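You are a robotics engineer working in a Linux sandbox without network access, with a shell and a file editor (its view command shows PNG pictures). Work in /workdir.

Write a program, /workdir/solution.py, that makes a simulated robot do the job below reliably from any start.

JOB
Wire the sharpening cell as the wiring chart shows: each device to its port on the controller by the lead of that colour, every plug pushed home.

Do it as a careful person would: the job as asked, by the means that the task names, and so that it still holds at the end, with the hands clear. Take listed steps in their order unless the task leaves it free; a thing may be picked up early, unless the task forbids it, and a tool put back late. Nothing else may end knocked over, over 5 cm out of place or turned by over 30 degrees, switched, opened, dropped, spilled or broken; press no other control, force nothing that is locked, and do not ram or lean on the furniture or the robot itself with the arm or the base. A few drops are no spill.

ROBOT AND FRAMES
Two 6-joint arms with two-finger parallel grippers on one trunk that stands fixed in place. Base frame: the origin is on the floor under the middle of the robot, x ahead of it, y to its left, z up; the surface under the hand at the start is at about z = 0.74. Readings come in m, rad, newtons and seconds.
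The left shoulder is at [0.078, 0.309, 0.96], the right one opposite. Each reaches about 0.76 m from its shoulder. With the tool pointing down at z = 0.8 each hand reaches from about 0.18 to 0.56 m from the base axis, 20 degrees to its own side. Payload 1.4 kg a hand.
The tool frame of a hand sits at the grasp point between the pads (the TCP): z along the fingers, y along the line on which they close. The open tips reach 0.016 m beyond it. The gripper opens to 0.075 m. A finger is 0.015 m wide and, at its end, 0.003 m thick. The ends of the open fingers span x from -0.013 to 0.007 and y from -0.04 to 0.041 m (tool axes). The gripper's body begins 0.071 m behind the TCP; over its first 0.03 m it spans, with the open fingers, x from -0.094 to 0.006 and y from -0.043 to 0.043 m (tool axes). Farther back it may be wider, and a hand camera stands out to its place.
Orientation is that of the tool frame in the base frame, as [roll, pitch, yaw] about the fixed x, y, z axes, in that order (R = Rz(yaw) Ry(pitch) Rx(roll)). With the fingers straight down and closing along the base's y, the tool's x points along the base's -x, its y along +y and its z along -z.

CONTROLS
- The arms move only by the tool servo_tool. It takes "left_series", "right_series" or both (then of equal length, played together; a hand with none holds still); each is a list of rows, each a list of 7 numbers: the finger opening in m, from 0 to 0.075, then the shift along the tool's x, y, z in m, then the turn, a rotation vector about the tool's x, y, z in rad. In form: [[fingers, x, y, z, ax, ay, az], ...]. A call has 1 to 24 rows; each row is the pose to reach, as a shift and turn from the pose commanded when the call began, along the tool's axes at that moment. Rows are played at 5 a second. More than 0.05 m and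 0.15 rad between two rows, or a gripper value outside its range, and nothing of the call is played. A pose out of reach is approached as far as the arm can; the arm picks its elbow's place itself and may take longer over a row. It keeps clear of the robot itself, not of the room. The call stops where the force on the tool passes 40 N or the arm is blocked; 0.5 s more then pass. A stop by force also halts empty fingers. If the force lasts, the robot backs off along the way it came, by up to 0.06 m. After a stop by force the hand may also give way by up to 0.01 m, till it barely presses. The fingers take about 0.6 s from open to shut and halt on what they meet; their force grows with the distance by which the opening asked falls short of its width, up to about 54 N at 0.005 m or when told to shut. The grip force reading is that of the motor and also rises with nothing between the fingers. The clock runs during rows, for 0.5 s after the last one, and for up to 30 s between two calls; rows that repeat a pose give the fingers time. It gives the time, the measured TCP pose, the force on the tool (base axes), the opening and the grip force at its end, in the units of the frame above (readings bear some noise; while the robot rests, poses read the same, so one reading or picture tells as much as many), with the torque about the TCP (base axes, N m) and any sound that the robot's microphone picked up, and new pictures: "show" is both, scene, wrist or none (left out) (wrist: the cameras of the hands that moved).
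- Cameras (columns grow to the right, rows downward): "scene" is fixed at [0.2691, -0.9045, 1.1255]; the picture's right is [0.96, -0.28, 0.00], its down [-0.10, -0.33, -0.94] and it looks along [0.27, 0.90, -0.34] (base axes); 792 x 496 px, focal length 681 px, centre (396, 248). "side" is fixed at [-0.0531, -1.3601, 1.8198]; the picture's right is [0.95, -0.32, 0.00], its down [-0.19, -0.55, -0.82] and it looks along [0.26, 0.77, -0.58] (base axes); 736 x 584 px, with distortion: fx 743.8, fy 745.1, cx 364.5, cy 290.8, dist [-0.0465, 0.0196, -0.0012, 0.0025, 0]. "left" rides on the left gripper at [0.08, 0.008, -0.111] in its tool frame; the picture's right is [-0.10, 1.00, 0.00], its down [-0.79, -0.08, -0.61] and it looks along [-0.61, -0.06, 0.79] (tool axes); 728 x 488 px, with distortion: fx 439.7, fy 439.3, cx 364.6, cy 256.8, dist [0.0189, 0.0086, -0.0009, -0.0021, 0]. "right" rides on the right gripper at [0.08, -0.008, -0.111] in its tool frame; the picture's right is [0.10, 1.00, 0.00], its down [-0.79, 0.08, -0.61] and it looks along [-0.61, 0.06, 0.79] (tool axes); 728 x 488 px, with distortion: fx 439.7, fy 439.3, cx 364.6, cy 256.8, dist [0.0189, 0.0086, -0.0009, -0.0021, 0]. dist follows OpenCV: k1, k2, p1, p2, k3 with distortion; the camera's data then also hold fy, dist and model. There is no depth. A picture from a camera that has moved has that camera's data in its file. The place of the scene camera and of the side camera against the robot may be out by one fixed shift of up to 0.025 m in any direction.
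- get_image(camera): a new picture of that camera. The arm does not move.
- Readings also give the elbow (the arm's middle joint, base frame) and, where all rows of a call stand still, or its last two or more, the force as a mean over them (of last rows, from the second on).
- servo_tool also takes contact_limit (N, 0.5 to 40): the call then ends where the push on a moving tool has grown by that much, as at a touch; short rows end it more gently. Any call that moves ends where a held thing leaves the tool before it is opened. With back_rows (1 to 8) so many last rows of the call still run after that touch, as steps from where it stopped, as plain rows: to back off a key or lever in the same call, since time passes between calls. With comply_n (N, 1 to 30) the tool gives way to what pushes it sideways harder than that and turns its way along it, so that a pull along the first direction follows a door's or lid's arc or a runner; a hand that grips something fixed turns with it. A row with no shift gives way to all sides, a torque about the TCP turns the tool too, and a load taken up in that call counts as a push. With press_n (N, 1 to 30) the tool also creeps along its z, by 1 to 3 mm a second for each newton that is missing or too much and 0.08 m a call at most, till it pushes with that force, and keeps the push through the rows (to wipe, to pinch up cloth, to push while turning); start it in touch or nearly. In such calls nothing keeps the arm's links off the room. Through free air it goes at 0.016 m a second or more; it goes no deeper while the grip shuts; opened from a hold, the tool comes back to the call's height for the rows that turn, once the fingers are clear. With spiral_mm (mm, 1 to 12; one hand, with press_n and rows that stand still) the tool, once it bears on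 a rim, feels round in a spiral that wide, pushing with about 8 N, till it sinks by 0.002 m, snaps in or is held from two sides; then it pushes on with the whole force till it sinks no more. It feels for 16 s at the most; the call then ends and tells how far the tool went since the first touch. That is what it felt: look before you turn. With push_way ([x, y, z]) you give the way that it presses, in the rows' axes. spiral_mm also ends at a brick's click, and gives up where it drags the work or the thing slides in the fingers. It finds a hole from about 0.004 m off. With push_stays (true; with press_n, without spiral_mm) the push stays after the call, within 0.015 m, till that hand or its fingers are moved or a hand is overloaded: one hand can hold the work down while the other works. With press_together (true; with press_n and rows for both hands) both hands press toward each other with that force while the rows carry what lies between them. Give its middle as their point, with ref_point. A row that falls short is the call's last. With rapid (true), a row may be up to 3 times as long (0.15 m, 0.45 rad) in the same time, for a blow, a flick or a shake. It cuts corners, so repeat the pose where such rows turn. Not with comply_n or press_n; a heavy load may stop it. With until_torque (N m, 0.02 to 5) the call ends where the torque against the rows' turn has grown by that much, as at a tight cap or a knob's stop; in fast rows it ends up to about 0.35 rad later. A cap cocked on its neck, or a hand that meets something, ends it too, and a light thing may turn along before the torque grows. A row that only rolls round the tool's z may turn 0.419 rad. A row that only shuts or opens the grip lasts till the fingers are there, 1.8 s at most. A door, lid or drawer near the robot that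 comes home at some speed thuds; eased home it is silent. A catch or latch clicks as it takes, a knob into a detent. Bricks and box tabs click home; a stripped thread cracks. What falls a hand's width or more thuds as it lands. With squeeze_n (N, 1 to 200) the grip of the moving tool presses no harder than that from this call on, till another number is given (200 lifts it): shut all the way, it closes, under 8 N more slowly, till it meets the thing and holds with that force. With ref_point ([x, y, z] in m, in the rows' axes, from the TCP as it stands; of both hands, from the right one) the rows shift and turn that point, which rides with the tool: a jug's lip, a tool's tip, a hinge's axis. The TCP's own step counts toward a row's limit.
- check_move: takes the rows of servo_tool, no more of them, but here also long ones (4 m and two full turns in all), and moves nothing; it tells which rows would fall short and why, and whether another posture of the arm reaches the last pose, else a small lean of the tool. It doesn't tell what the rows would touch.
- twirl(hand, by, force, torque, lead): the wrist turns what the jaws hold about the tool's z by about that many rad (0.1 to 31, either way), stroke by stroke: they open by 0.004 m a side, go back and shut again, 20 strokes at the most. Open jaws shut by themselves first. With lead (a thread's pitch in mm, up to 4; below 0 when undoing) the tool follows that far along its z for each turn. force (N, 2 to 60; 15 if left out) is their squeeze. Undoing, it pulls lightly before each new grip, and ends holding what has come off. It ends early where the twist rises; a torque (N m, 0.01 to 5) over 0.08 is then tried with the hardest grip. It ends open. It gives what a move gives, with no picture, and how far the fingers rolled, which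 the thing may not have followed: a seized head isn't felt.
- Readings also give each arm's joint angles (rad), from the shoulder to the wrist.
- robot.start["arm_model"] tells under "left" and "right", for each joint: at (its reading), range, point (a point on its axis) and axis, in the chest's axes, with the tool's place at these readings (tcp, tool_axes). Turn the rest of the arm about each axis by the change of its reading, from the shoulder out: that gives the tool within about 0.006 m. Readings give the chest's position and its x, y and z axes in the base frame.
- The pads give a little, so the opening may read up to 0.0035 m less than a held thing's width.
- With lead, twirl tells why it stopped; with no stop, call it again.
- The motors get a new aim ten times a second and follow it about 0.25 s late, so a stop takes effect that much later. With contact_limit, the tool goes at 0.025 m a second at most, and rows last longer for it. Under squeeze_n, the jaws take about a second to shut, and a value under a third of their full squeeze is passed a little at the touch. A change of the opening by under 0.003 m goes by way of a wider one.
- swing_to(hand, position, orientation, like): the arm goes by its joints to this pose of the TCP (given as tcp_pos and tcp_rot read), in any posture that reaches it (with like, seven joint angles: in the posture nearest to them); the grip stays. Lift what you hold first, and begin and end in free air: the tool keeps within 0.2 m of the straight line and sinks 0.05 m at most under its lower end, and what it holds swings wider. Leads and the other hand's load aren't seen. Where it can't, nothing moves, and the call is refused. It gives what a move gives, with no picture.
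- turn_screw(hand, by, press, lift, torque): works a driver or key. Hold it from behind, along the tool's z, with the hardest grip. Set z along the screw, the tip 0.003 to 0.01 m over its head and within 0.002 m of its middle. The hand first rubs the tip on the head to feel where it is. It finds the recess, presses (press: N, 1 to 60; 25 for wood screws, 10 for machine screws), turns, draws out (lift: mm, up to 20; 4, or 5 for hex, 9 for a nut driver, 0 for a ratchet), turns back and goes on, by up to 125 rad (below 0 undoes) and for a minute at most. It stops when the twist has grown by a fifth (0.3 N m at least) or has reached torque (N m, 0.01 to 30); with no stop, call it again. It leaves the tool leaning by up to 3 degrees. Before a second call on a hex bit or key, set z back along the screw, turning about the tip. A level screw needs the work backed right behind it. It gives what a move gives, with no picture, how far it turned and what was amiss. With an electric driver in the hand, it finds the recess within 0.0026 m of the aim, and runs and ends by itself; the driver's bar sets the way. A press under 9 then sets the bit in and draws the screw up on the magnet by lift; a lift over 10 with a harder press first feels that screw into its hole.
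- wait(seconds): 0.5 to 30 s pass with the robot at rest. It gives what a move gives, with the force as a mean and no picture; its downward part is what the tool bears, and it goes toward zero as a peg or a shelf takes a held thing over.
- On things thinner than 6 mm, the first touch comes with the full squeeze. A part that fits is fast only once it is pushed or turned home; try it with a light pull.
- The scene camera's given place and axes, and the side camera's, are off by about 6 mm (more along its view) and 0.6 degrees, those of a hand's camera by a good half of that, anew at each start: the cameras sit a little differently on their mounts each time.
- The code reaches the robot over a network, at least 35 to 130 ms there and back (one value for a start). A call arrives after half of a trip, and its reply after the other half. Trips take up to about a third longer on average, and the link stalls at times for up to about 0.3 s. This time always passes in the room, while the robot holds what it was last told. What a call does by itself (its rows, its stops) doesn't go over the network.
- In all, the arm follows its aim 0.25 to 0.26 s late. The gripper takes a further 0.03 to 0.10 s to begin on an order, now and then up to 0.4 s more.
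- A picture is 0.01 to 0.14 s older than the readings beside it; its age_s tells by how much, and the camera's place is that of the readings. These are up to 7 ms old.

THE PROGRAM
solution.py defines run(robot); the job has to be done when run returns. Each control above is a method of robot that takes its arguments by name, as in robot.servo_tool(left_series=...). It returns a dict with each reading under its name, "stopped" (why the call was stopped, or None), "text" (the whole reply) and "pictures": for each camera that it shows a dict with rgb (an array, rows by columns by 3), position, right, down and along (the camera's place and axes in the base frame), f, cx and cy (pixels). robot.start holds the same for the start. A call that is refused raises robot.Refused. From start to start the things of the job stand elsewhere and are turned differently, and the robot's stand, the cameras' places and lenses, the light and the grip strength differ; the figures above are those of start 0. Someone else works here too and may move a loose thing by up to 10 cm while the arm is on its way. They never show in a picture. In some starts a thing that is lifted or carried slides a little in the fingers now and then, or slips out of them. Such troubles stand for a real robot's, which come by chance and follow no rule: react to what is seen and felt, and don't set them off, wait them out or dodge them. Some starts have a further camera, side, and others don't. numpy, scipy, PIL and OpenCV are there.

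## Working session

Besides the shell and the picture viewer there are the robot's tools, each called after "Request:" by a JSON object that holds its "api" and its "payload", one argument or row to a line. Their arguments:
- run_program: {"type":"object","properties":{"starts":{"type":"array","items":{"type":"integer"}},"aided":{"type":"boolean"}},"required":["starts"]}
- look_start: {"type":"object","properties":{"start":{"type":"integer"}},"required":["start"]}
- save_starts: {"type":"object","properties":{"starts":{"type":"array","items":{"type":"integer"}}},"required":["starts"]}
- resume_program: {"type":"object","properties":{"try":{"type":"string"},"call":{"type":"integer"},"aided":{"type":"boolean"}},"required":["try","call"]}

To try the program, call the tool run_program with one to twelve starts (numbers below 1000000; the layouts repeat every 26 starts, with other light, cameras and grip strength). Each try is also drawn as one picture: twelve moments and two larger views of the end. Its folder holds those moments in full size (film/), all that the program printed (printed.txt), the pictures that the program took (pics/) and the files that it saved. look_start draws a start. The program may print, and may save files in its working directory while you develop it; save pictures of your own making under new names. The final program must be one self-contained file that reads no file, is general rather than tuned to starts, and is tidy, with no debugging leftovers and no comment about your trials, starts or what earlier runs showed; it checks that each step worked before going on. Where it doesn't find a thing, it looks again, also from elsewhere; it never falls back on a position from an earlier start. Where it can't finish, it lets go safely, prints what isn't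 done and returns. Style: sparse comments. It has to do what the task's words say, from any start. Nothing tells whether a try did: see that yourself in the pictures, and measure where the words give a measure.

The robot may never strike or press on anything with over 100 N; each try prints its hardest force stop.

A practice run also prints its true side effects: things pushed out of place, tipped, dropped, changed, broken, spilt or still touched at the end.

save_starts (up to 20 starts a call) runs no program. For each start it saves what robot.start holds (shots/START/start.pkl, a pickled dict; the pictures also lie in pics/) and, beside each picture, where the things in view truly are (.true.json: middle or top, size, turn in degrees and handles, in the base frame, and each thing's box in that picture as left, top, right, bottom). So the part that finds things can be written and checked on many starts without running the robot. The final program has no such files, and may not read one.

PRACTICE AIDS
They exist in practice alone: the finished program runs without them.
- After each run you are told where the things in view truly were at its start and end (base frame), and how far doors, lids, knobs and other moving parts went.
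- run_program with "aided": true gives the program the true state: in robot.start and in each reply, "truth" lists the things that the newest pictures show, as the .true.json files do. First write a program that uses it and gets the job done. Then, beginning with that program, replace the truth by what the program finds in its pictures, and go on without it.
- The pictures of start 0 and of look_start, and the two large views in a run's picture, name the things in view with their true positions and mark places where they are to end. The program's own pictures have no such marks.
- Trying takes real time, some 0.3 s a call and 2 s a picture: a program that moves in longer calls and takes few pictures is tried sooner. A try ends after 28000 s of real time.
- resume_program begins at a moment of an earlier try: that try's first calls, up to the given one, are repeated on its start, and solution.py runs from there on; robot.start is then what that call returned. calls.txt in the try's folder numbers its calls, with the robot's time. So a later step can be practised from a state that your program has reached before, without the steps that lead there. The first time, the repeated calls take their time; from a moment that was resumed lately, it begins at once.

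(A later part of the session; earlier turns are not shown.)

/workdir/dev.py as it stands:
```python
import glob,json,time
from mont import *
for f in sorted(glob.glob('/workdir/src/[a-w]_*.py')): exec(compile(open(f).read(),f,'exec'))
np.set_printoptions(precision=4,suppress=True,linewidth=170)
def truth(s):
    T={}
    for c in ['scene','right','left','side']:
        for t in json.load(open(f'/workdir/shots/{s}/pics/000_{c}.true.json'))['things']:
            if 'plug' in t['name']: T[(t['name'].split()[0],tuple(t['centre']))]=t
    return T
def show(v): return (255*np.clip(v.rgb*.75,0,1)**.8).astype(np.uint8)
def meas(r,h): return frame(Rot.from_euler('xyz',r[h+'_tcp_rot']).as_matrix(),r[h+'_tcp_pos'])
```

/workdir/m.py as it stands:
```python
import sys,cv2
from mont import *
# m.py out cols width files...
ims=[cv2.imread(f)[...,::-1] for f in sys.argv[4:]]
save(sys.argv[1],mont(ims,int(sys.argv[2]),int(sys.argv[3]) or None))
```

```bash
cd /workdir && cat src/h_job.py; cat tmp/off.py
```

```text
WIRING = {'blue': ('CAM', 'camera'), 'yellow': ('3', 'sensor'), 'green': ('2', 'lamp'), 'red': ('MOTOR', 'relay')}
SQUEEZE = 200


def between_pads(H):
    """The pose that a plug takes when the pads shut on it."""
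    phi, _ = grip_of(H)
    R = turns(-EY, phi) @ H[:3, :3]
    psi = np.round(np.arctan2(R[1, 0], R[0, 0]) / (np.pi / 2)) * np.pi / 2
    return frame(held(phi, psi, 0.0)[:3, :3], H[:3, 3] * [1, 0, 1])


def pin_tip(colour):
    half, pin, _ = PLUGS[colour]
    return EZ * (half[2] + pin)


class Job:
    def __init__(self, robot):
        self.robot, start = robot, robot.start
        chains = {hand: Chain(start['arm_model'][hand], np.round(start['chest position'], 3)) for hand in ('left', 'right')}
        mounts = {hand: inv(chain.fk(chain.q0)) @ View(start['pictures'][hand]).T for hand, chain in chains.items()}
        self.cal = Calibration(chains, mounts)
        self.room = Room(self.cal)
        self.arms = [Arm(robot, hand, chain, self.room) for hand, chain in chains.items()]
        self.arms[0].other, self.arms[1].other = self.arms[::-1]
        self.loose = {colour: [] for colour in WIRING}

    def park(self, arm):
        T = frame(attitude(0, 25 * DEG), [0.3, 0.36 * arm.side, 1.04])
        if apart(arm.T, T)[0] > 0.03:
            arm.travel(T)

    def survey(self):
        """Finds the row of boxes and calibrates both arms on it."""
        for arm in self.arms:
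            self.park(arm)
        for arm in self.arms[::-1]:
            for x, y in ((0.33, 0.05), (0.38, 0.0), (0.29, 0.0), (0.36, 0.14), (0.42, 0.08), (0.33, -0.08)):
                arm.travel(frame(attitude(-20 * DEG * arm.side, 10 * DEG), [x, y * arm.side, 0.97]))
                view = arm.look()
                self.cal.learn_tips(view)
                if self.cal.learn(view):
                    break
            else:
                raise Setback('the controller was not found')
            for x, y, z, yaw, lean, side in ((0.02, 0.0, 0.9, -25, 25, 0), (-0.03, -0.04, 0.93, -30, 10, -20),
                                             (0.0, 0.05, 0.88, 10, 15, 15), (0.0, 0.14, 0.95, -60, 0, 0),
                                             (0.0, 0.28, 0.95, 0, 10, 0)):
                T = frame(attitude(arm.side * yaw * DEG, lean * DEG, arm.side * side * DEG),
                          [*(self.cal.place + [x, y * arm.side]), z])
                q = arm.joints(T)
                if q is not None and arm.clearance(q[None])[0] > 0.015:
                    arm.travel(T)
                    view = arm.look()
                    self.cal.learn_tips(view)
                    self.cal.learn(view)
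            self.park(arm)
        say('survey', self.cal.place, [len(t) for t in self.cal.tips.values()], len(self.cal.sights))  #D

    def look_at(self, place, shun):
        """Looks at a place with the hand that sees it best, and notes the loose plugs in the picture."""
        target = np.r_[place, TABLE]
        (cost, T, ray), arm = min(((viewpoint(arm, target, 0.3, shun), arm) for arm in self.arms), key=lambda o: o[0][0])
        if not np.isfinite(cost):
            return None
        shun.append(ray)
        self.park(arm.other)
        arm.opening = 0.0
        arm.travel(T)
        return arm.look()

    def find(self, colour):
        """The poses of a lead's loose plugs."""
        port, device = WIRING[colour]
        count = 2 - len(self.room.plugged & {port, device})
        row_x, y = self.cal.place[0], self.cal.place[1] + (SOCKETS[port] + SOCKETS[device]) / 2
        first = np.mean([P[:2, 3] for P in self.loose[colour]], axis=0) if self.loose[colour] else [row_x + 0.17, y]
        places = [first, first] + [[row_x + dx, y + dy] for dx, dy in ((0.17, 0.14), (0.17, -0.14), (0.0, 0.0), (0.17, 0.0))]
        found, shun = [], []
        for k, place in enumerate(places):
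            view = self.look_at(place, shun)
            if view is None:
                continue
            for score, P in find_plugs(view, colour, self.room):
                if score > 0.6 and all(norm(P[:3, 3] - Q[:3, 3]) > 0.025 for Q in found):
                    found.append(P)
            dump('find', view, colour, [inv(view.T) @ P for P in found])  #D
            if len(found) >= count or found and k >= 2:
                break
        if not found:
            raise Setback('no loose %s plug is in sight' % colour)
        self.loose[colour] = found
        return found

    def in_hand(self, arm, colour, helped=False):
        """Looks how the plug sits in the fingers, if helped with the other hand's camera too."""
        views = [arm.look()] + ([arm.other.look()] if helped else [])
        cameras = [views[0].mount] + [inv(views[0].tool) @ view.T for view in views[1:]]
        H, agree, disagree = fit_plug(views, colour, arm.plug, [0.002, 0.0005, 0.002, 0.01, 0.15 if helped else 0.03, 0.01],
                                      cameras)
        say('in hand', arm.hand, gripinfo(arm.plug), '->', gripinfo(H), agree, disagree, arm.gap)  #D
        dump('hand', views, colour)  #D
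        arm.plug = H
        return views[0]

    def shut(self, arm, colour, H):
        arm.grip(0.0, 4, squeeze_n=SQUEEZE)
        H = between_pads(H)
        say('shut', arm.hand, gripinfo(H), arm.gap, arm.reply['stopped'])  #D
        if abs(arm.gap + 0.0012 - width_in(colour, H)) > 0.002:
            raise Setback('the %s plug was not gripped' % colour)
        arm.plug = H

    def pick(self, arm, colour, P, front):
        self.park(arm.other)
        arm.opening = 2 * PLUGS[colour][0][1] + SPREAD
        arm.travel(shifted(picking(arm, P, colour, front)[1], 0.055 * EZ))
        view = arm.look()
        near = [Q for _, Q in find_plugs(view, colour, self.room) if norm(Q[:3, 3] - P[:3, 3]) < 0.025]
        dump('hover', view, colour, [inv(view.T) @ Q for Q in near])  #D
        if not near:
            raise Setback('the %s plug is no longer where it was' % colour)
        say('hover', (near[0] - P)[:3, 3] * 1e3)  #D
        P = near[0]
        cost, T, _ = picking(arm, P, colour, front)
        if not np.isfinite(cost):
            raise Setback('the %s plug is out of reach' % colour)
        hold = inv(P) @ T
        arm.move(shifted(T, 0.018 * EZ), 0.015, 0.002)
        view = arm.look()
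        Q, score = fit_lying(view, colour, P)
        dump('low', view, colour)  #D
        say('low', (Q - P)[:3, 3] * 1e3, score, truthof(view, Q, colour))  #D
        if score < 0.4:
            raise Setback('the %s plug is no longer where it was' % colour)
        P, T = Q, Q @ hold
        arm.move(shifted(T, 0.002 * EZ), 0.006, 0.001)
        arm.move(shifted(T, -0.003 * EZ), 0.003)
        say('touch', (arm.T - T)[:3, 3] * 1e3)  #D
        self.shut(arm, colour, inv(arm.T) @ P)
        arm.follow(arm.column(arm.q, P[2, 3] + 0.04), 0.015)
        self.in_hand(arm, colour)

    def hand_over(self, giver, colour, grips, costs, spot, anchor):
        taker = giver.other
        costs = costs + crowding(giver, giver.plug, taker, grips, colour)
        cost, P, G = meeting(giver, taker, grips, costs, spot, anchor)
        if not np.isfinite(cost):
            raise Setback('the hands cannot meet to pass the %s plug' % colour)
        say('meet', giver.hand, cost, P[:3, 3], P[:3, 2], gripinfo(G))  #D
        giver.travel(P @ inv(giver.plug), 0.025)
        self.in_hand(giver, colour)
        P = giver.T @ giver.plug
        taker.opening = width_in(colour, G) + SPREAD + 0.012
        taker.travel(backed(P @ inv(G), 0.05))
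        for back in (0.03, 0.012):
            taker.move(backed(P @ inv(G), back), 0.012, 0.002)
            views = [taker.look(), giver.look()]
            Q, agree, disagree = fit_plug(views, colour, P, [0.003] * 3 + [0.05] * 3)
            say('take', (inv(taker.T) @ Q - inv(taker.T) @ P)[:3, 3] * 1e3, np.degrees(apart(P, Q)[1]), agree, disagree)  #D
            dump('take', views, colour)  #D
            P = Q
            taker.opening = width_in(colour, G) + SPREAD
        taker.move(P @ inv(G), 0.005, 0.0008)
        self.shut(taker, colour, inv(taker.T) @ P)
        giver.grip(width_in(colour, giver.plug) + SPREAD, 3)
        giver.plug = None
        giver.move(backed(giver.T, 0.035), 0.01)
        self.in_hand(taker, colour, True)
        giver.move(backed(giver.T, 0.03), 0.02)
        self.park(giver)

    def bring(self, colour, socket):
        """Gets a loose plug of the lead into a hand, gripped so that it can go into the socket."""
        plugs = self.find(colour)
        fits = {arm: insertion(arm, socket, colour, rear_grips(colour))[0] for arm in self.arms}
        options = [(picking(arm, P, colour, front)[0] + (fits[arm.other] if front else fits[arm] + 3), k, arm, front)
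                   for k, P in enumerate(plugs) for arm in self.arms for front in (True, False)]
        cost, k, arm, front = min(options, key=lambda option: option[0])
        say('plan', colour, socket, cost, plugs[k][:3, 3], plugs[k][:3, 2], arm.hand, front)  #D
        if not np.isfinite(cost):
            raise Setback('the %s plug is out of reach' % colour)
        P = plugs.pop(k)
        ends = [self.cal.socket(name) + 0.07 * EZ for name in WIRING[colour] if name in self.room.plugged]
        anchor = (ends + [apply(Q, [0, 0, -0.06]) for Q in plugs + [P]])[0]
        spot = np.r_[(P[:2, 3] + self.cal.socket(socket)[:2]) / 2, 0.91]
        self.pick(arm, colour, P, front)
        if not front:
            phi, psi = grid(np.array([120, 135, 150, 165, -135, -120, -105]) * DEG, np.arange(4) * np.pi / 2)
            keep = np.abs(np.sin(psi)) < 0.5 if colour == 'blue' else slice(None)
            grips = held(phi[keep], psi[keep], PLUGS[colour][0][2] - FRONT)
            self.hand_over(arm, colour, grips, np.zeros(len(grips)), spot, anchor)
            arm = arm.other
        grips = rear_grips(colour, range(15, 41, 5), (0, 90, 180, 270), (REAR, REAR - 0.002))
        costs = np.array([insertion(arm.other, socket, colour, G[None])[0] for G in grips]) + np.resize([0, 1], len(grips))
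        self.hand_over(arm, colour, grips, costs, spot, anchor)
        return arm.other

    def hole(self, view, socket):
        """Where a socket's opening lies by this picture, and whether it was seen itself."""
        places = apply(self.cal.row, MARKS)
        marks = view.marks()
        pairs = match_marks(marks, places, 0.004)
        own = list(SOCKETS).index(socket)
        if not len(pairs):
            return places[own], False
        weight = 1 / (np.linalg.norm(places[pairs[:, 0]] - places[own], axis=1) + 0.015) ** 2
        shift = np.average(marks[pairs[:, 1], :2] - view.project(places[pairs[:, 0]]), axis=0, weights=weight)
        return view.on_level(view.project(places[own]) + shift, TOP), own in pairs[:, 0]

    def sight(self, arm, colour, socket):
        """Looks at the held plug and its socket; returns the picture, the opening's place and how deep the pin seems in."""
        view = self.in_hand(arm, colour)
        hole, seen = self.hole(view, socket)
        P = view.tool @ arm.plug
        ray = unit(hole - view.T[:3, 3])
        sunk, _, beside = np.linalg.solve(np.c_[-P[:3, 2], ray, unit(np.cross(ray, P[:3, 2]))],
                                          hole - apply(P, pin_tip(colour)))
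        dump('socket', view, colour, marks=[hole])  #D
        say('sight', (apply(P, pin_tip(colour)) - hole) * 1e3, 'sunk', sunk * 1e3, beside * 1e3, seen, truthof(view, P, colour))  #D
        return view, hole, sunk

    def push(self, arm, colour, forces):
        """Presses the held plug down, harder step by step; returns whether it snapped home."""
        for force in forces:
            arm.press(force, apply(arm.plug, pin_tip(colour)))
            say('press', force, (apply(arm.T @ arm.plug, pin_tip(colour))[2] - TOP) * 1e3, arm.force)  #D
            if arm.reply.get('heard'):
                return True
        return False

    def insert(self, arm, colour, socket):
        cost, _, P = insertion(arm, socket, colour, arm.plug[None])
        say('insert', colour, socket, arm.hand, cost)  #D
        if not np.isfinite(cost):
            raise Setback('the %s plug is held badly for its socket' % colour)
        R, tip = P[:3, :3], pin_tip(colour)

        def pose(place):
            return frame(R, place - R @ tip) @ inv(arm.plug)

        arm.travel(pose(self.cal.socket(socket) + 0.02 * EZ), 0.025)
        self.cal.learn(self.in_hand(arm, colour))
        arm.move(pose(self.cal.socket(socket) + 0.008 * EZ), 0.006)
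        view, hole, _ = self.sight(arm, colour, socket)
        for attempt in range(8):
            T = pose(hole + 0.0025 * EZ)
            arm.move(T, 0.004)
            arm.settle(T, 0.0005, apply(arm.plug, tip))
            say('over', (apply(arm.T @ arm.plug, tip) - hole) * 1e3)  #D
            arm.move(pose(hole - 0.002 * EZ), 0.002)
            touched = apply(arm.T @ arm.plug, tip)[2]
            say('down', (apply(arm.T @ arm.plug, tip) - hole) * 1e3)  #D
            home = self.push(arm, colour, (2, 4))
            view, seen, sunk = self.sight(arm, colour, socket)
            if home or sunk > 0.0035:
                if home or self.push(arm, colour, (7, 10, 13, 16, 20, 24, 28)):
                    self.push(arm, colour, (10,))
                    self.sight(arm, colour, socket)  #D
                    break
                self.sight(arm, colour, socket)  #D
            arm.move(pose(hole + 0.006 * EZ), 0.004)
            view, seen, _ = self.sight(arm, colour, socket)
            hole = view.on_level(view.project(seen), np.clip(touched, TOP - 0.004, TOP + 0.004))
        else:
            raise Setback('the %s plug did not go into %s' % (colour, socket))
        self.room.plugged.add(socket)
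        self.let_go(arm, colour)

    def let_go(self, arm, colour):
        arm.play(arm.steps(arm.aim_q, (arm.q + arm.aim_q) / 2, 0.01))
        arm.play(arm.steps(arm.aim_q, arm.q, 0.01))
        arm.grip(width_in(colour, arm.plug) + 0.008, 3)
        arm.plug = None
        arm.move(shifted(backed(arm.T, 0.02), 0.015 * EZ), 0.01)
        arm.follow(arm.column(arm.q, 0.95), 0.02)

    def recover(self, colour):
        """Lays down what a hand still holds and clears the table."""
        holders = [arm for arm in self.arms if arm.plug is not None and arm.gap > 0.005]
        for arm in self.arms:
            if arm not in holders[:1]:
                arm.plug = None
                arm.grip(0.03, 3)
                arm.move(backed(arm.T, 0.03), 0.015)
                self.park(arm)
        for arm in holders[:1]:
            port = self.cal.socket(WIRING[colour][0])
            yaw, lean, dx, dy = grid(np.arange(-40, 41, 20) * DEG, np.arange(0, 46, 15) * DEG, (0.12, 0.15, 0.18),
                                     (-0.08, -0.04, 0, 0.04, 0.08))
            T = frame(attitude(yaw, lean), port + np.c_[dx, dy, 0 * dx])
            low = np.minimum(apply(T @ arm.plug, np.outer([-0.02, 0.03], EZ))[..., 2].min(1), T[:, 2, 3] - 0.014)
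            T = shifted(T, np.outer(TABLE + 0.008 - low, EZ))
            arm.travel(T[(strain(arm, T, 0.03)[0] + np.abs(dy)).argmin()], 0.02)
            self.let_go(arm, colour)
            self.park(arm)

    def connect(self, colour, socket):
        for _ in range(3):
            try:
                job_save(self, colour=colour, socket=socket)  #D
                arm = self.bring(colour, socket)
                job_save(self, colour=colour, socket=socket, hand=arm.hand)  #D
                self.insert(arm, colour, socket)
                self.park(arm)  #D
                self.robot.get_image(camera='scene')  #D
                return True
            except Setback as setback:
                print(setback)
                say('SETBACK', setback)  #D
                self.recover(colour)
        return False


def run(robot):
    robot = Spy(robot)  #D
    job = Job(robot)
    job.survey()
    for colour, end in (('green', 0), ('yellow', 0), ('blue', 0), ('red', 0), ('yellow', 1), ('green', 1), ('blue', 1), ('red', 1)):
        job.connect(colour, WIRING[colour][end])
    for arm in job.arms:
        job.park(arm)
    print('plugged:', sorted(job.room.plugged))
import sys; sys.path.insert(0,'/workdir')
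from dev import *
class Fake:
    def __init__(s,st): s.start=st
def world(s,place=None):
    st=load(s); ch={h:Chain(st['arm_model'][h],np.array([0,0,.96])) for h in ('left','right')}
    cal=Calibration(ch,{h:inv(ch[h].fk(ch[h].q0))@View(st['pictures'][h]).T for h in ch}); room=Room(cal)
    arms={h:Arm(Fake(st),h,ch[h],room) for h in ch}; arms['left'].other=arms['right']; arms['right'].other=arms['left']
    cal.place=place
    return cal,room,arms
LAY=pickle.load(open('/workdir/tmp/layouts.pkl','rb'))
```

View /workdir/runs/018_start1/film.png

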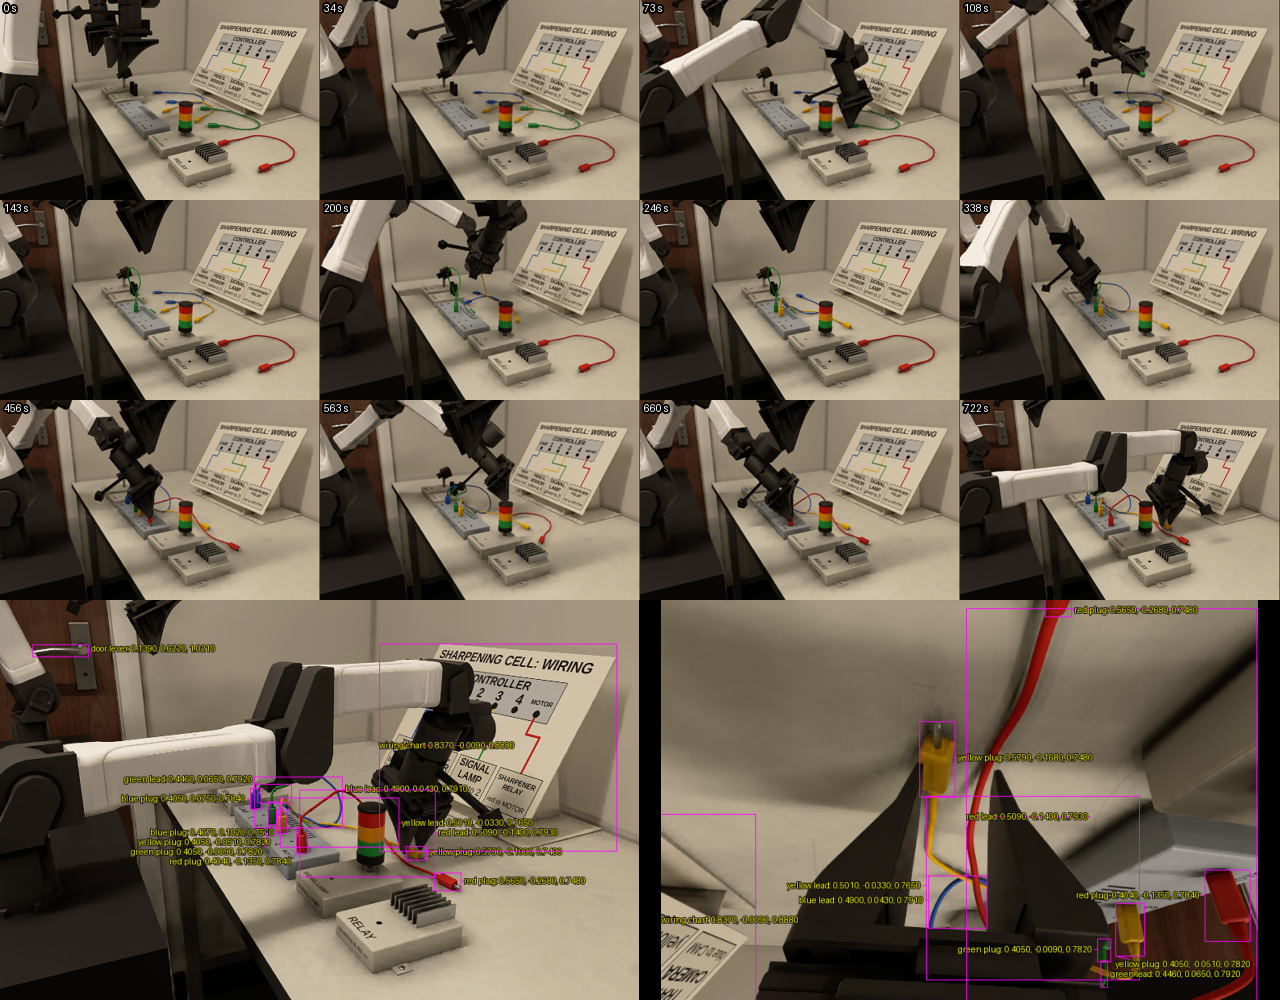

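```bash
cd /workdir && ls runs | tail -8; ls runs/018_start2 | head -5; grep -v "in hand" runs/018_start2/log.txt | cut -c1-170 | sed -n 1,150p
```

```text
016_start1
016_start2
017_start1
018_start0
018_start1
018_start2
019_start0
020_start0
calls.txt
d0031_find.jpg
d0035_hover.jpg
d0039_low.jpg
d0049_hand.jpg
  28 survey (0.400 0.018) [3, 4] 12
  31 plan green 2 0.69 (0.597 0.018 0.746) (-0.980 -0.201 0.005) left True
  35 hover (1.7 -1.1 -0.5)
  39 low (2.0 -1.6 -1.0) 0.96 TRUE (-6.7 -3.1 -1.3) tilt 90 yaw -80.0
  46 touch (-2.7 -0.2 -3.7)
  47 shut left [phi 124.7 psi 0 s 14.6 off -1.3 y -0.0] 0.012 None
  49 meet left 1.15 (0.513 -0.033 0.899) (-0.520 0.798 -0.305) [phi 30.0 psi 90 s -5.5 off 0.0 y 0.0]
  61 take (4.3 -1.9 2.1) 1.15 0.65 0.01087
  69 take (-1.2 2.2 1.7) 1.21 0.55 0.02151
  76 shut right [phi 29.9 psi 90 s -5.9 off 0.3 y 0.0] 0.0119 None
  82 insert green 2 right 0.12
  87 sight (-0.3 -4.9 7.8) sunk -5.35 3.88 True TRUE (-4.9 2.8 -0.7) tilt 2 yaw -150.0
  93 over (-0.1 0.3 2.9)
  94 down (-1.6 -0.6 -1.0)
  95 press 2 -3.84 (0.5 0.9 2.5)
  96 press 4 -8.36 (0.5 0.2 5.5)
  97 sight (1.2 1.6 -8.6) sunk 7.42 -0.63 False TRUE (-5.1 2.9 -1.1) tilt 3 yaw -151.0
  98 press 7 -11.65 (-1.3 -0.6 11.1)
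  99    ! servo_tool None {'heard': 'snap'}
  99 press 10 -16.03 (-0.2 -0.4 11.6)
 100 press 10 -16.65 (-0.4 0.8 14.1)
 101 sight (-1.9 4.6 -16.9) sunk 16.52 -4.70 False TRUE (-7.3 4.3 -3.4) tilt 4 yaw -151.0
 116 plan yellow 3 0.11 (0.599 0.100 0.746) (-0.972 0.237 0.003) left True
 119 hover (-1.6 1.8 -0.4)
 124 low (0.7 1.3 0.1) 0.82 TRUE (-10.1 0.4 0.2) tilt 90 yaw -104.0
 131 touch (-1.9 0.0 -3.7)
 132 shut left [phi 114.6 psi 0 s 13.8 off -2.0 y 0.0] 0.0118 None
 134 meet left 1.13 (0.506 0.081 0.894) (-0.394 0.880 -0.264) [phi 25.0 psi 0 s -5.5 off 0.0 y 0.0]
 142 take (2.7 0.2 2.3) 1.43 0.78 0.03125
 146 take (-0.7 0.4 1.4) 0.55 0.73 0.03125
 153 shut right [phi 24.9 psi 0 s -5.4 off -0.6 y 0.0] 0.0119 None
 159 insert yellow 3 right 0.43
 164 sight (-0.0 -3.0 5.7) sunk -4.48 2.85 True TRUE (-4.5 2.2 -4.8) tilt 8 yaw -79.0
 170 over (-0.3 -0.3 1.9)
 171 down (0.3 0.5 -1.6)
 172 press 2 -5.01 (-1.3 -0.7 5.3)
 173 press 4 -5.89 (1.1 1.4 10.0)
 174 sight (-1.0 2.1 -6.1) sunk 6.56 -2.27 True TRUE (-4.9 2.4 -5.6) tilt 7 yaw -79.0
 175 press 7 -6.50 (1.0 1.5 12.1)
 176 press 10 -6.96 (2.1 0.9 15.8)
 177 press 13 -7.69 (1.6 1.0 18.0)
 178 press 16 -8.02 (-1.0 -0.5 19.9)
 179 press 20 -10.15 (0.1 1.0 23.9)
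 180 press 24 -12.56 (1.0 1.3 27.4)
 181 press 28 -15.70 (1.7 1.2 32.2)
 182 sight (-9.3 -0.7 -15.8) sunk 25.03 -1.68 False TRUE (-10.5 0.3 -15.3) tilt 7 yaw -79.0
 184 sight (-0.4 0.8 7.4) sunk -7.07 -0.83 True TRUE (-3.8 2.5 -5.1) tilt 7 yaw -79.0
 190 over (-0.5 0.1 1.9)
 191 down (0.5 2.6 1.3)
 192 press 2 -5.50 (-0.2 0.1 4.1)
 193 press 4 -6.23 (2.9 1.7 9.2)
 194 sight (-0.9 1.4 -6.3) sunk 6.82 -1.56 False TRUE (-3.1 1.6 -5.8) tilt 8 yaw -79.0
 195 press 7 -6.92 (1.1 0.2 11.7)
 196 press 10 -7.51 (0.5 1.0 14.6)
 197 press 13 -7.93 (0.7 0.7 18.5)
 198 press 16 -8.68 (0.6 0.8 21.1)
 199 press 20 -10.72 (0.0 0.3 25.0)
 200 press 24 -13.04 (0.5 1.0 27.2)
 201 press 28 -16.27 (1.9 1.0 31.2)
 202 sight (-8.4 -0.5 -16.3) sunk 24.43 -1.78 False TRUE (-9.4 -0.3 -15.8) tilt 7 yaw -79.0
 204 sight (1.6 0.6 4.6) sunk -6.69 -0.0978 True TRUE (-3.1 1.4 -4.9) tilt 7 yaw -79.0
 210 over (-0.7 -0.8 1.1)
 211 down (-0.612 0.806 -0.932)
 212 press 2 -5.58 (-0.5 -0.5 4.4)
 213 press 4 -6.29 (2.9 1.8 9.7)
 214 sight (-1.7 -0.9 -6.4) sunk 8.51 0.36 False TRUE (-3.2 1.9 -5.9) tilt 8 yaw -79.0
 215 press 7 -6.97 (-0.7 -0.9 11.2)
 216 press 10 -7.53 (-0.3 -0.2 13.8)
 217 press 13 -8.01 (0.3 -0.2 18.5)
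 218 press 16 -8.73 (1.1 1.5 21.4)
 219 press 20 -10.72 (0.6 -0.4 24.9)
 220 press 24 -14.52 (0.0 -0.6 27.7)
 221 press 28 -16.33 (1.2 1.4 32.7)
 222 sight (-9.4 -2.9 -16.4) sunk 25.88 0.0679 False TRUE (-9.2 -0.6 -15.9) tilt 7 yaw -79.0
 224 sight (-2.0 -3.1 -0.5) sunk 3.85 2.40 True TRUE (-2.5 1.2 -5.0) tilt 8 yaw -79.0
 230 over (-0.0 0.4 3.4)
 231 down (-1.5 -0.7 -2.5)
 232 press 2 -5.96 (0.4 0.1 4.8)
 233 press 4 -6.73 (2.0 1.5 9.6)
 234 sight (0.8 0.2 -6.8) sunk 5.86 0.02325 False TRUE (-2.5 0.8 -6.3) tilt 7 yaw -79.0
 235 press 7 -7.30 (1.0 1.6 11.9)
 236 press 10 -7.95 (1.1 0.7 15.6)
 237 press 13 -8.40 (0.8 0.8 18.8)
 238 press 16 -8.90 (2.1 0.4 20.0)
 239 press 20 -10.90 (-1.3 -0.2 23.5)
 240 press 24 -14.11 (0.9 0.5 27.6)
 241 press 28 -16.86 (-0.3 -0.2 31.8)
 242 sight (-7.0 -3.1 -16.9) sunk 24.13 0.83 False TRUE (-8.9 -0.8 -16.4) tilt 7 yaw -79.0
 244 sight (0.8 -2.4 0.9) sunk -0.96 2.56 True TRUE (-2.5 2.1 -5.6) tilt 7 yaw -79.0
 250 over (-1.1 -0.7 1.6)
 251 down (0.2 0.3 -1.3)
 252 press 2 -6.13 (0.6 1.2 4.6)
 253 press 4 -6.78 (-0.2 1.3 8.2)
 254 sight (4.3 2.3 -6.9) sunk 1.22 -1.03 False TRUE (-3.2 2.7 -6.4) tilt 6 yaw -79.0
 256 sight (0.8 -0.3 -3.0) sunk 2.15 0.48 False TRUE (-1.6 2.0 -5.5) tilt 7 yaw -79.0
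 262 over (-1.8 -0.7 2.8)
 263 down (-1.4 1.5 0.0)
 264 press 2 -6.98 (-0.5 -1.0 5.7)
 265 press 4 -7.58 (-2.1 -1.3 8.8)
 266 sight (3.1 1.1 -7.6) sunk 3.78 -0.20 False TRUE (-4.1 3.2 -7.1) tilt 7 yaw -79.0
 267 press 7 -8.04 (-1.3 -1.8 9.7)
 268 press 10 -8.68 (-1.0 -2.7 13.2)
 269 press 13 -9.11 (0.3 -0.2 16.7)
 270 press 16 -9.82 (-0.3 -1.6 20.3)
 271 press 20 -10.25 (-0.4 -2.3 24.1)
 272 press 24 -14.43 (0.4 -0.1 27.5)
 273 press 28 -17.25 (-0.3 -1.0 32.0)
 274 sight (-6.5 -0.4 -17.2) sunk 23.04 -1.59 False TRUE (-10.2 1.0 -16.8) tilt 7 yaw -79.0
 276 sight (2.2 -1.7 -0.7) sunk -1.14 2.32 True TRUE (-1.6 1.6 -5.2) tilt 7 yaw -79.0
 282 over (1.2 1.4 4.0)
 283 down (1.4 0.7 -0.1)
 284 press 2 -6.48 (-2.6 -1.7 3.1)
 285 press 4 -7.08 (-0.6 -1.1 7.9)
 286 sight (1.6 2.6 -7.1) sunk 4.40 -2.08 True TRUE (-2.7 2.2 -6.6) tilt 7 yaw -79.0
 287 press 7 -7.95 (-0.1 -0.7 11.4)
 288 press 10 -8.34 (-0.4 0.2 14.2)
 289 press 13 -8.95 (0.5 -0.7 17.1)
 290 press 16 -9.41 (1.6 0.1 19.2)
 291 press 20 -11.83 (1.4 0.6 23.3)
 292 press 24 -16.21 (-0.1 -1.2 27.6)
 293 press 28 -17.65 (0.2 -0.4 32.5)
 294 sight (-3.3 -1.2 -17.7) sunk 20.68 0.12 False TRUE (-9.1 -0.9 -17.2) tilt 6 yaw -79.0
 296 sight (50.2 37.6 109.8) sunk -181.47 -92.48 False TRUE (1.3 2.5 -3.0) tilt 13 yaw -78.0
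 304 over (14.4 13.0 32.6)
 306 down (50.4 42.2 108.4)
 307 press 2 189.40 (3.0 2.8 0.7)
 308 press 4 258.25 (2.9 2.4 1.9)
 309 sight (60.5 48.4 258.3) sunk 294.73 -69.85 False TRUE (2.9 3.4 0.3) tilt 35 yaw -72.0
 310 press 7 292.10 (3.1 1.4 1.7)
 311 press 10 291.10 (2.0 0.5 1.0)
 312 press 13 250.64 (2.8 1.4 2.1)
 313 press 16 183.64 (1.9 1.5 0.7)
 314    ! servo_tool None {'right hand out of reach, approached as far as the arm can': "row 12 (row 12: the arm would meet the robot's body; short by 0.009 m and 0.017 r
 314 press 20 116.98 (0.400 0.600 0.000)
 315    ! servo_tool None {'right hand out of reach, approached as far as the arm can': "row 1 (row 1: the arm would meet the robot's body; short by 0.007 m and 0.017 rad
 315 press 24 116.79 (1.5 1.4 0.8)
 316    ! servo_tool None {'right hand out of reach, approached as far as the arm can': "row 1 (row 1: the arm would meet the robot's body; short by 0.008 m and 0.035 rad
 316 press 28 116.66 (0.500 1.000 0.800)
 317 sight (-163.0 -147.9 116.8) sunk -6.19 24.93 False TRUE (0.2 4.3 -3.2) tilt 18 yaw -72.0
 324 sight (90.3 72.8 324.5) sunk 273.47 -65.11 False TRUE (5.2 1.8 -1.1) tilt 30 yaw -74.0
 324 SETBACK the yellow plug did not go into 3
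 328    ! servo_tool None {'right hand out of reach, approached as far as the arm can': "row 2 (row 2: the arm can't take that pose from this posture; short by 0.031 m an
 333    ! servo_tool None {'heard': 'thud, thud, thud'}
 334    ! servo_tool None {'right hand out of reach, approached as far as the arm can': "row 4 (row 4: the arm can't take that pose from this posture; short by 0.009 m an
 335    ! servo_tool None {'right hand out of reach, approached as far as the arm can': "row 1 (row 1: the arm can't take that pose from this posture; short by 0.032 m an
 348    ! servo_tool None {'right hand out of reach, approached as far as the arm can': "row 14 (row 14: the arm can't take that pose from this posture; short by 0.031 m 
 351    ! servo_tool None {'right hand out of reach, approached as far as the arm can': "row 1 (row 1: the arm can't take that pose from this posture; short by 0.032 m an
 355    ! servo_tool None {'right hand out of reach, approached as far as the arm can': "row 2 (row 2: the arm can't take that pose from this posture; short by 0.032 m an
 359 SETBACK no loose yellow plug is in sight
 364    ! servo_tool None {'right hand out of reach, approached as far as the arm can': "row 5 (row 5: the arm can't take that pose from this posture; short by 0.011 m an
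```

```bash
cd /workdir && grep "in hand" runs/018_start2/log.txt | sed -n 8,22p | cut -c1-170; cd runs/018_start2; python3 ../../m.py /tmp/a.png 4 1440 d0087_socket.jpg d0097_socket.jpg d0164_socket.jpg d0174_socket.jpg d0184_socket.jpg d0194_socket.jpg d0204_socket.jpg d0214_socket.jpg; ls d015* d016*
```

```text
 134 in hand left [phi 114.6 psi 0 s 13.8 off -2.0 y 0.0] -> [phi 116.1 psi 0 s 14.3 off -0.2 y -0.3] 0.98 0 0.0118
 137 in hand left [phi 116.1 psi 0 s 14.3 off -0.2 y -0.3] -> [phi 116.9 psi 0 s 15.8 off 0.3 y -0.3] 0.71 0 0.0118
 157 in hand right [phi 24.9 psi 0 s -5.4 off -0.6 y 0.0] -> [phi 15.2 psi 0 s -6.4 off -2.7 y 0.4] 0.94 0.01 0.0119
 162 in hand right [phi 15.2 psi 0 s -6.4 off -2.7 y 0.4] -> [phi 15.0 psi 0 s -6.6 off -2.3 y 0.4] 1.00 0 0.012
 164 in hand right [phi 15.0 psi 0 s -6.6 off -2.3 y 0.4] -> [phi 15.1 psi 0 s -6.7 off -2.2 y 0.5] 1.00 0 0.012
 174 in hand right [phi 15.1 psi 0 s -6.7 off -2.2 y 0.5] -> [phi 15.1 psi 0 s -6.9 off -2.1 y 0.5] 1.00 0 0.012
 182 in hand right [phi 15.1 psi 0 s -6.9 off -2.1 y 0.5] -> [phi 15.2 psi 0 s -7.0 off -2.0 y 0.5] 1.00 0 0.012
 184 in hand right [phi 15.2 psi 0 s -7.0 off -2.0 y 0.5] -> [phi 15.2 psi 1 s -7.1 off -1.8 y 0.5] 1.00 0 0.012
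 194 in hand right [phi 15.2 psi 1 s -7.1 off -1.8 y 0.5] -> [phi 15.3 psi 1 s -7.2 off -1.8 y 0.5] 1.00 0 0.012
 202 in hand right [phi 15.3 psi 1 s -7.2 off -1.8 y 0.5] -> [phi 15.5 psi 1 s -7.2 off -1.7 y 0.6] 1.00 0 0.012
 204 in hand right [phi 15.5 psi 1 s -7.2 off -1.7 y 0.6] -> [phi 15.5 psi 1 s -7.3 off -1.5 y 0.6] 1.00 0 0.012
 214 in hand right [phi 15.5 psi 1 s -7.3 off -1.5 y 0.6] -> [phi 15.8 psi 1 s -7.4 off -1.5 y 0.6] 1.00 0 0.012
 222 in hand right [phi 15.8 psi 1 s -7.4 off -1.5 y 0.6] -> [phi 15.9 psi 1 s -7.5 off -1.3 y 0.6] 1.00 0 0.012
 224 in hand right [phi 15.9 psi 1 s -7.5 off -1.3 y 0.6] -> [phi 16.0 psi 1 s -7.5 off -1.3 y 0.6] 1.00 0 0.012
 234 in hand right [phi 16.0 psi 1 s -7.5 off -1.3 y 0.6] -> [phi 16.1 psi 1 s -7.6 off -1.2 y 0.6] 1.00 0 0.012
d0157_hand.jpg
d0162_hand.jpg
d0164_hand.jpg
d0164_socket.jpg
```

View /tmp/a.png

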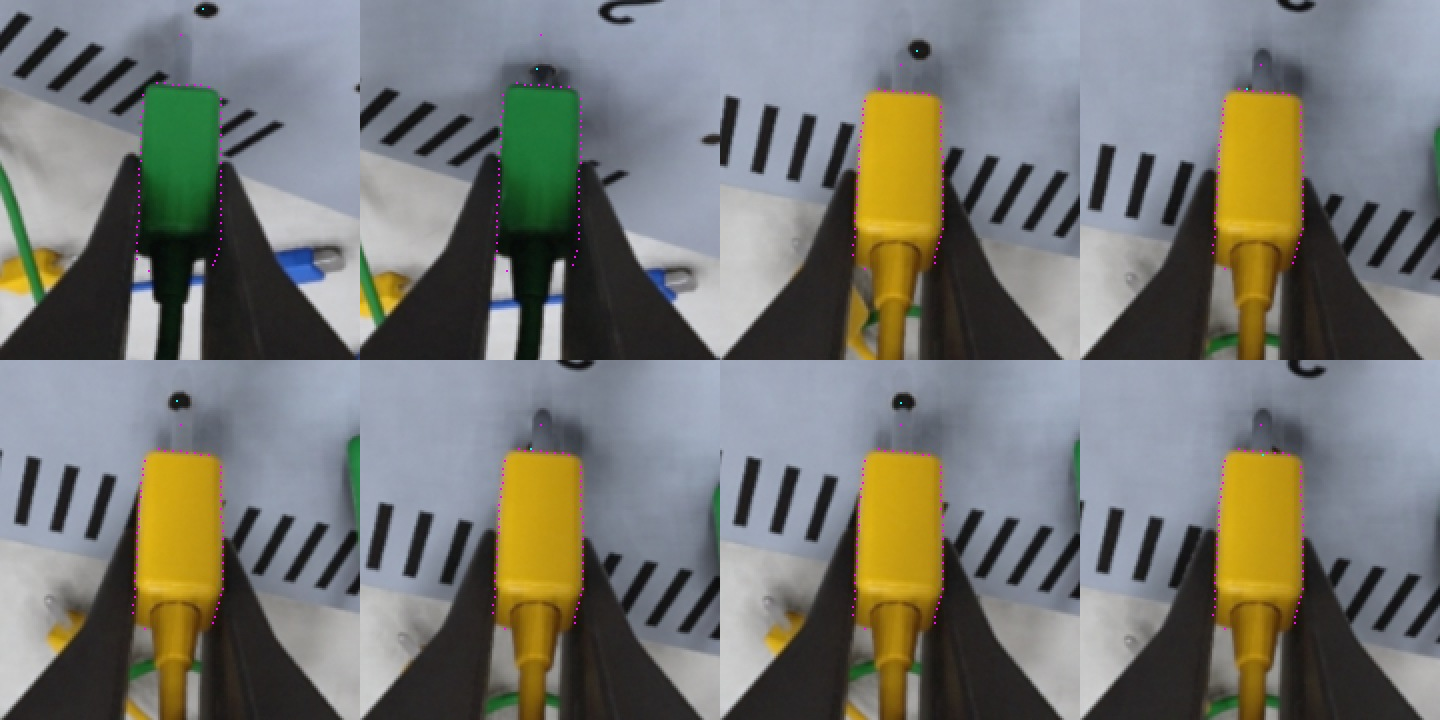

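```bash
cd /workdir && for s in 0 1 2; do echo start $s; grep -A1 -E "shut (left|right) \[phi [0-9][0-9]\.[0-9] " runs/018_start$s/log.txt | grep -E "in hand" | cut -c1-130; grep -A4 " insert " runs/018_start$s/log.txt | grep sight | cut -c1-120; done; cd runs/018_start2; python3 ../../m.py /tmp/a.png 2 1440 d0080_hand.jpg d0157_hand.jpg d0069_take.jpg d0146_take.jpg
```

```text
start 0
 128 in hand right [phi 25.2 psi 90 s -6.7 off -0.1 y 0.0] -> [phi 29.7 psi 90 s -11.8 off -2.5 y -0.0] 0.88 0.01923 0.0121
 135 sight (-1.4 -3.6 5.4) sunk -2.39 1.59 True TRUE (-6.4 3.3 -2.2) tilt 1 yaw -139.0
start 1
  70 in hand left [phi 35.1 psi -90 s -6.3 off -0.4 y 0.0] -> [phi 35.2 psi -90 s -5.0 off 1.4 y 0.3] 0.71 0.10 0.0121
 145 in hand left [phi 29.9 psi -90 s -7.1 off -1.5 y -0.0] -> [phi 28.6 psi -90 s -5.9 off -0.6 y -0.1] 0.88 0.08081 0.0123
 220 in hand right [phi 34.6 psi 90 s -4.7 off 0.4 y 0.0] -> [phi 33.4 psi 90 s -4.3 off -0.6 y 0.4] 0.84 0.02273 0.0092
 299 in hand left [phi 35.3 psi -90 s -6.9 off -0.4 y 0.0] -> [phi 36.3 psi -90 s -5.8 off 0.2 y -0.2] 0.76 0.06061 0.0122
 472 in hand left [phi 39.8 psi -90 s -7.4 off -0.3 y -0.0] -> [phi 42.2 psi -90 s -6.3 off -0.1 y -0.5] 0.72 0.15 0.0122
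  77 sight (-3.2 0.6 5.0) sunk -2.94 1.22 True TRUE (1.6 1.8 1.5) tilt 2 yaw -29.0
 152 sight (-1.4 -0.0 7.2) sunk -5.94 -0.17 True TRUE (2.6 1.4 0.7) tilt 2 yaw 10.0
 227 sight (-0.4 -3.5 6.8) sunk -6.24 3.47 True TRUE (3.2 1.7 -3.7) tilt 0 yaw -180.0
 306 sight (-0.7 1.1 7.7) sunk -6.92 -0.50 True TRUE (1.7 1.3 0.7) tilt 2 yaw -31.0
 479 sight (-3.3 5.6 3.4) sunk -0.25 -1.75 False TRUE (1.0 1.2 1.4) tilt 1 yaw -40.0
start 2
  80 in hand right [phi 29.9 psi 90 s -5.9 off 0.3 y 0.0] -> [phi 31.2 psi 90 s -5.9 off 2.6 y 0.4] 0.85 0.03061 0.0119
 157 in hand right [phi 24.9 psi 0 s -5.4 off -0.6 y 0.0] -> [phi 15.2 psi 0 s -6.4 off -2.7 y 0.4] 0.94 0.01 0.0119
 457 in hand right [phi 39.5 psi 90 s 2.5 off -14.0 y 0.0] -> [phi 39.7 psi 90 s 1.9 off -16.2 y 0.3] 0.88 0.02198 0.0081
 690 in hand left [phi 29.8 psi -90 s -5.6 off -0.1 y 0.0] -> [phi 31.8 psi -90 s -6.8 off 0.5 y 0.2] 0.73 0.06667 0.012
 872 in hand left [phi 29.5 psi -90 s -4.7 off 0.6 y -0.0] -> [phi 30.6 psi -90 s -6.6 off -1.0 y 0.3] 0.55 0.11 0.0117
  87 sight (-0.3 -4.9 7.8) sunk -5.35 3.88 True TRUE (-4.9 2.8 -0.7) tilt 2 yaw -150.0
 164 sight (-0.0 -3.0 5.7) sunk -4.48 2.85 True TRUE (-4.5 2.2 -4.8) tilt 8 yaw -79.0
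 697 sight (-4.8 -1.6 4.0) sunk -1.54 3.85 False TRUE (-8.8 2.0 3.0) tilt 2 yaw -30.0
 879 sight (-6.4 0.9 3.0) sunk 1.62 2.70 False TRUE (-7.3 2.9 2.9) tilt 3 yaw 149.0
```

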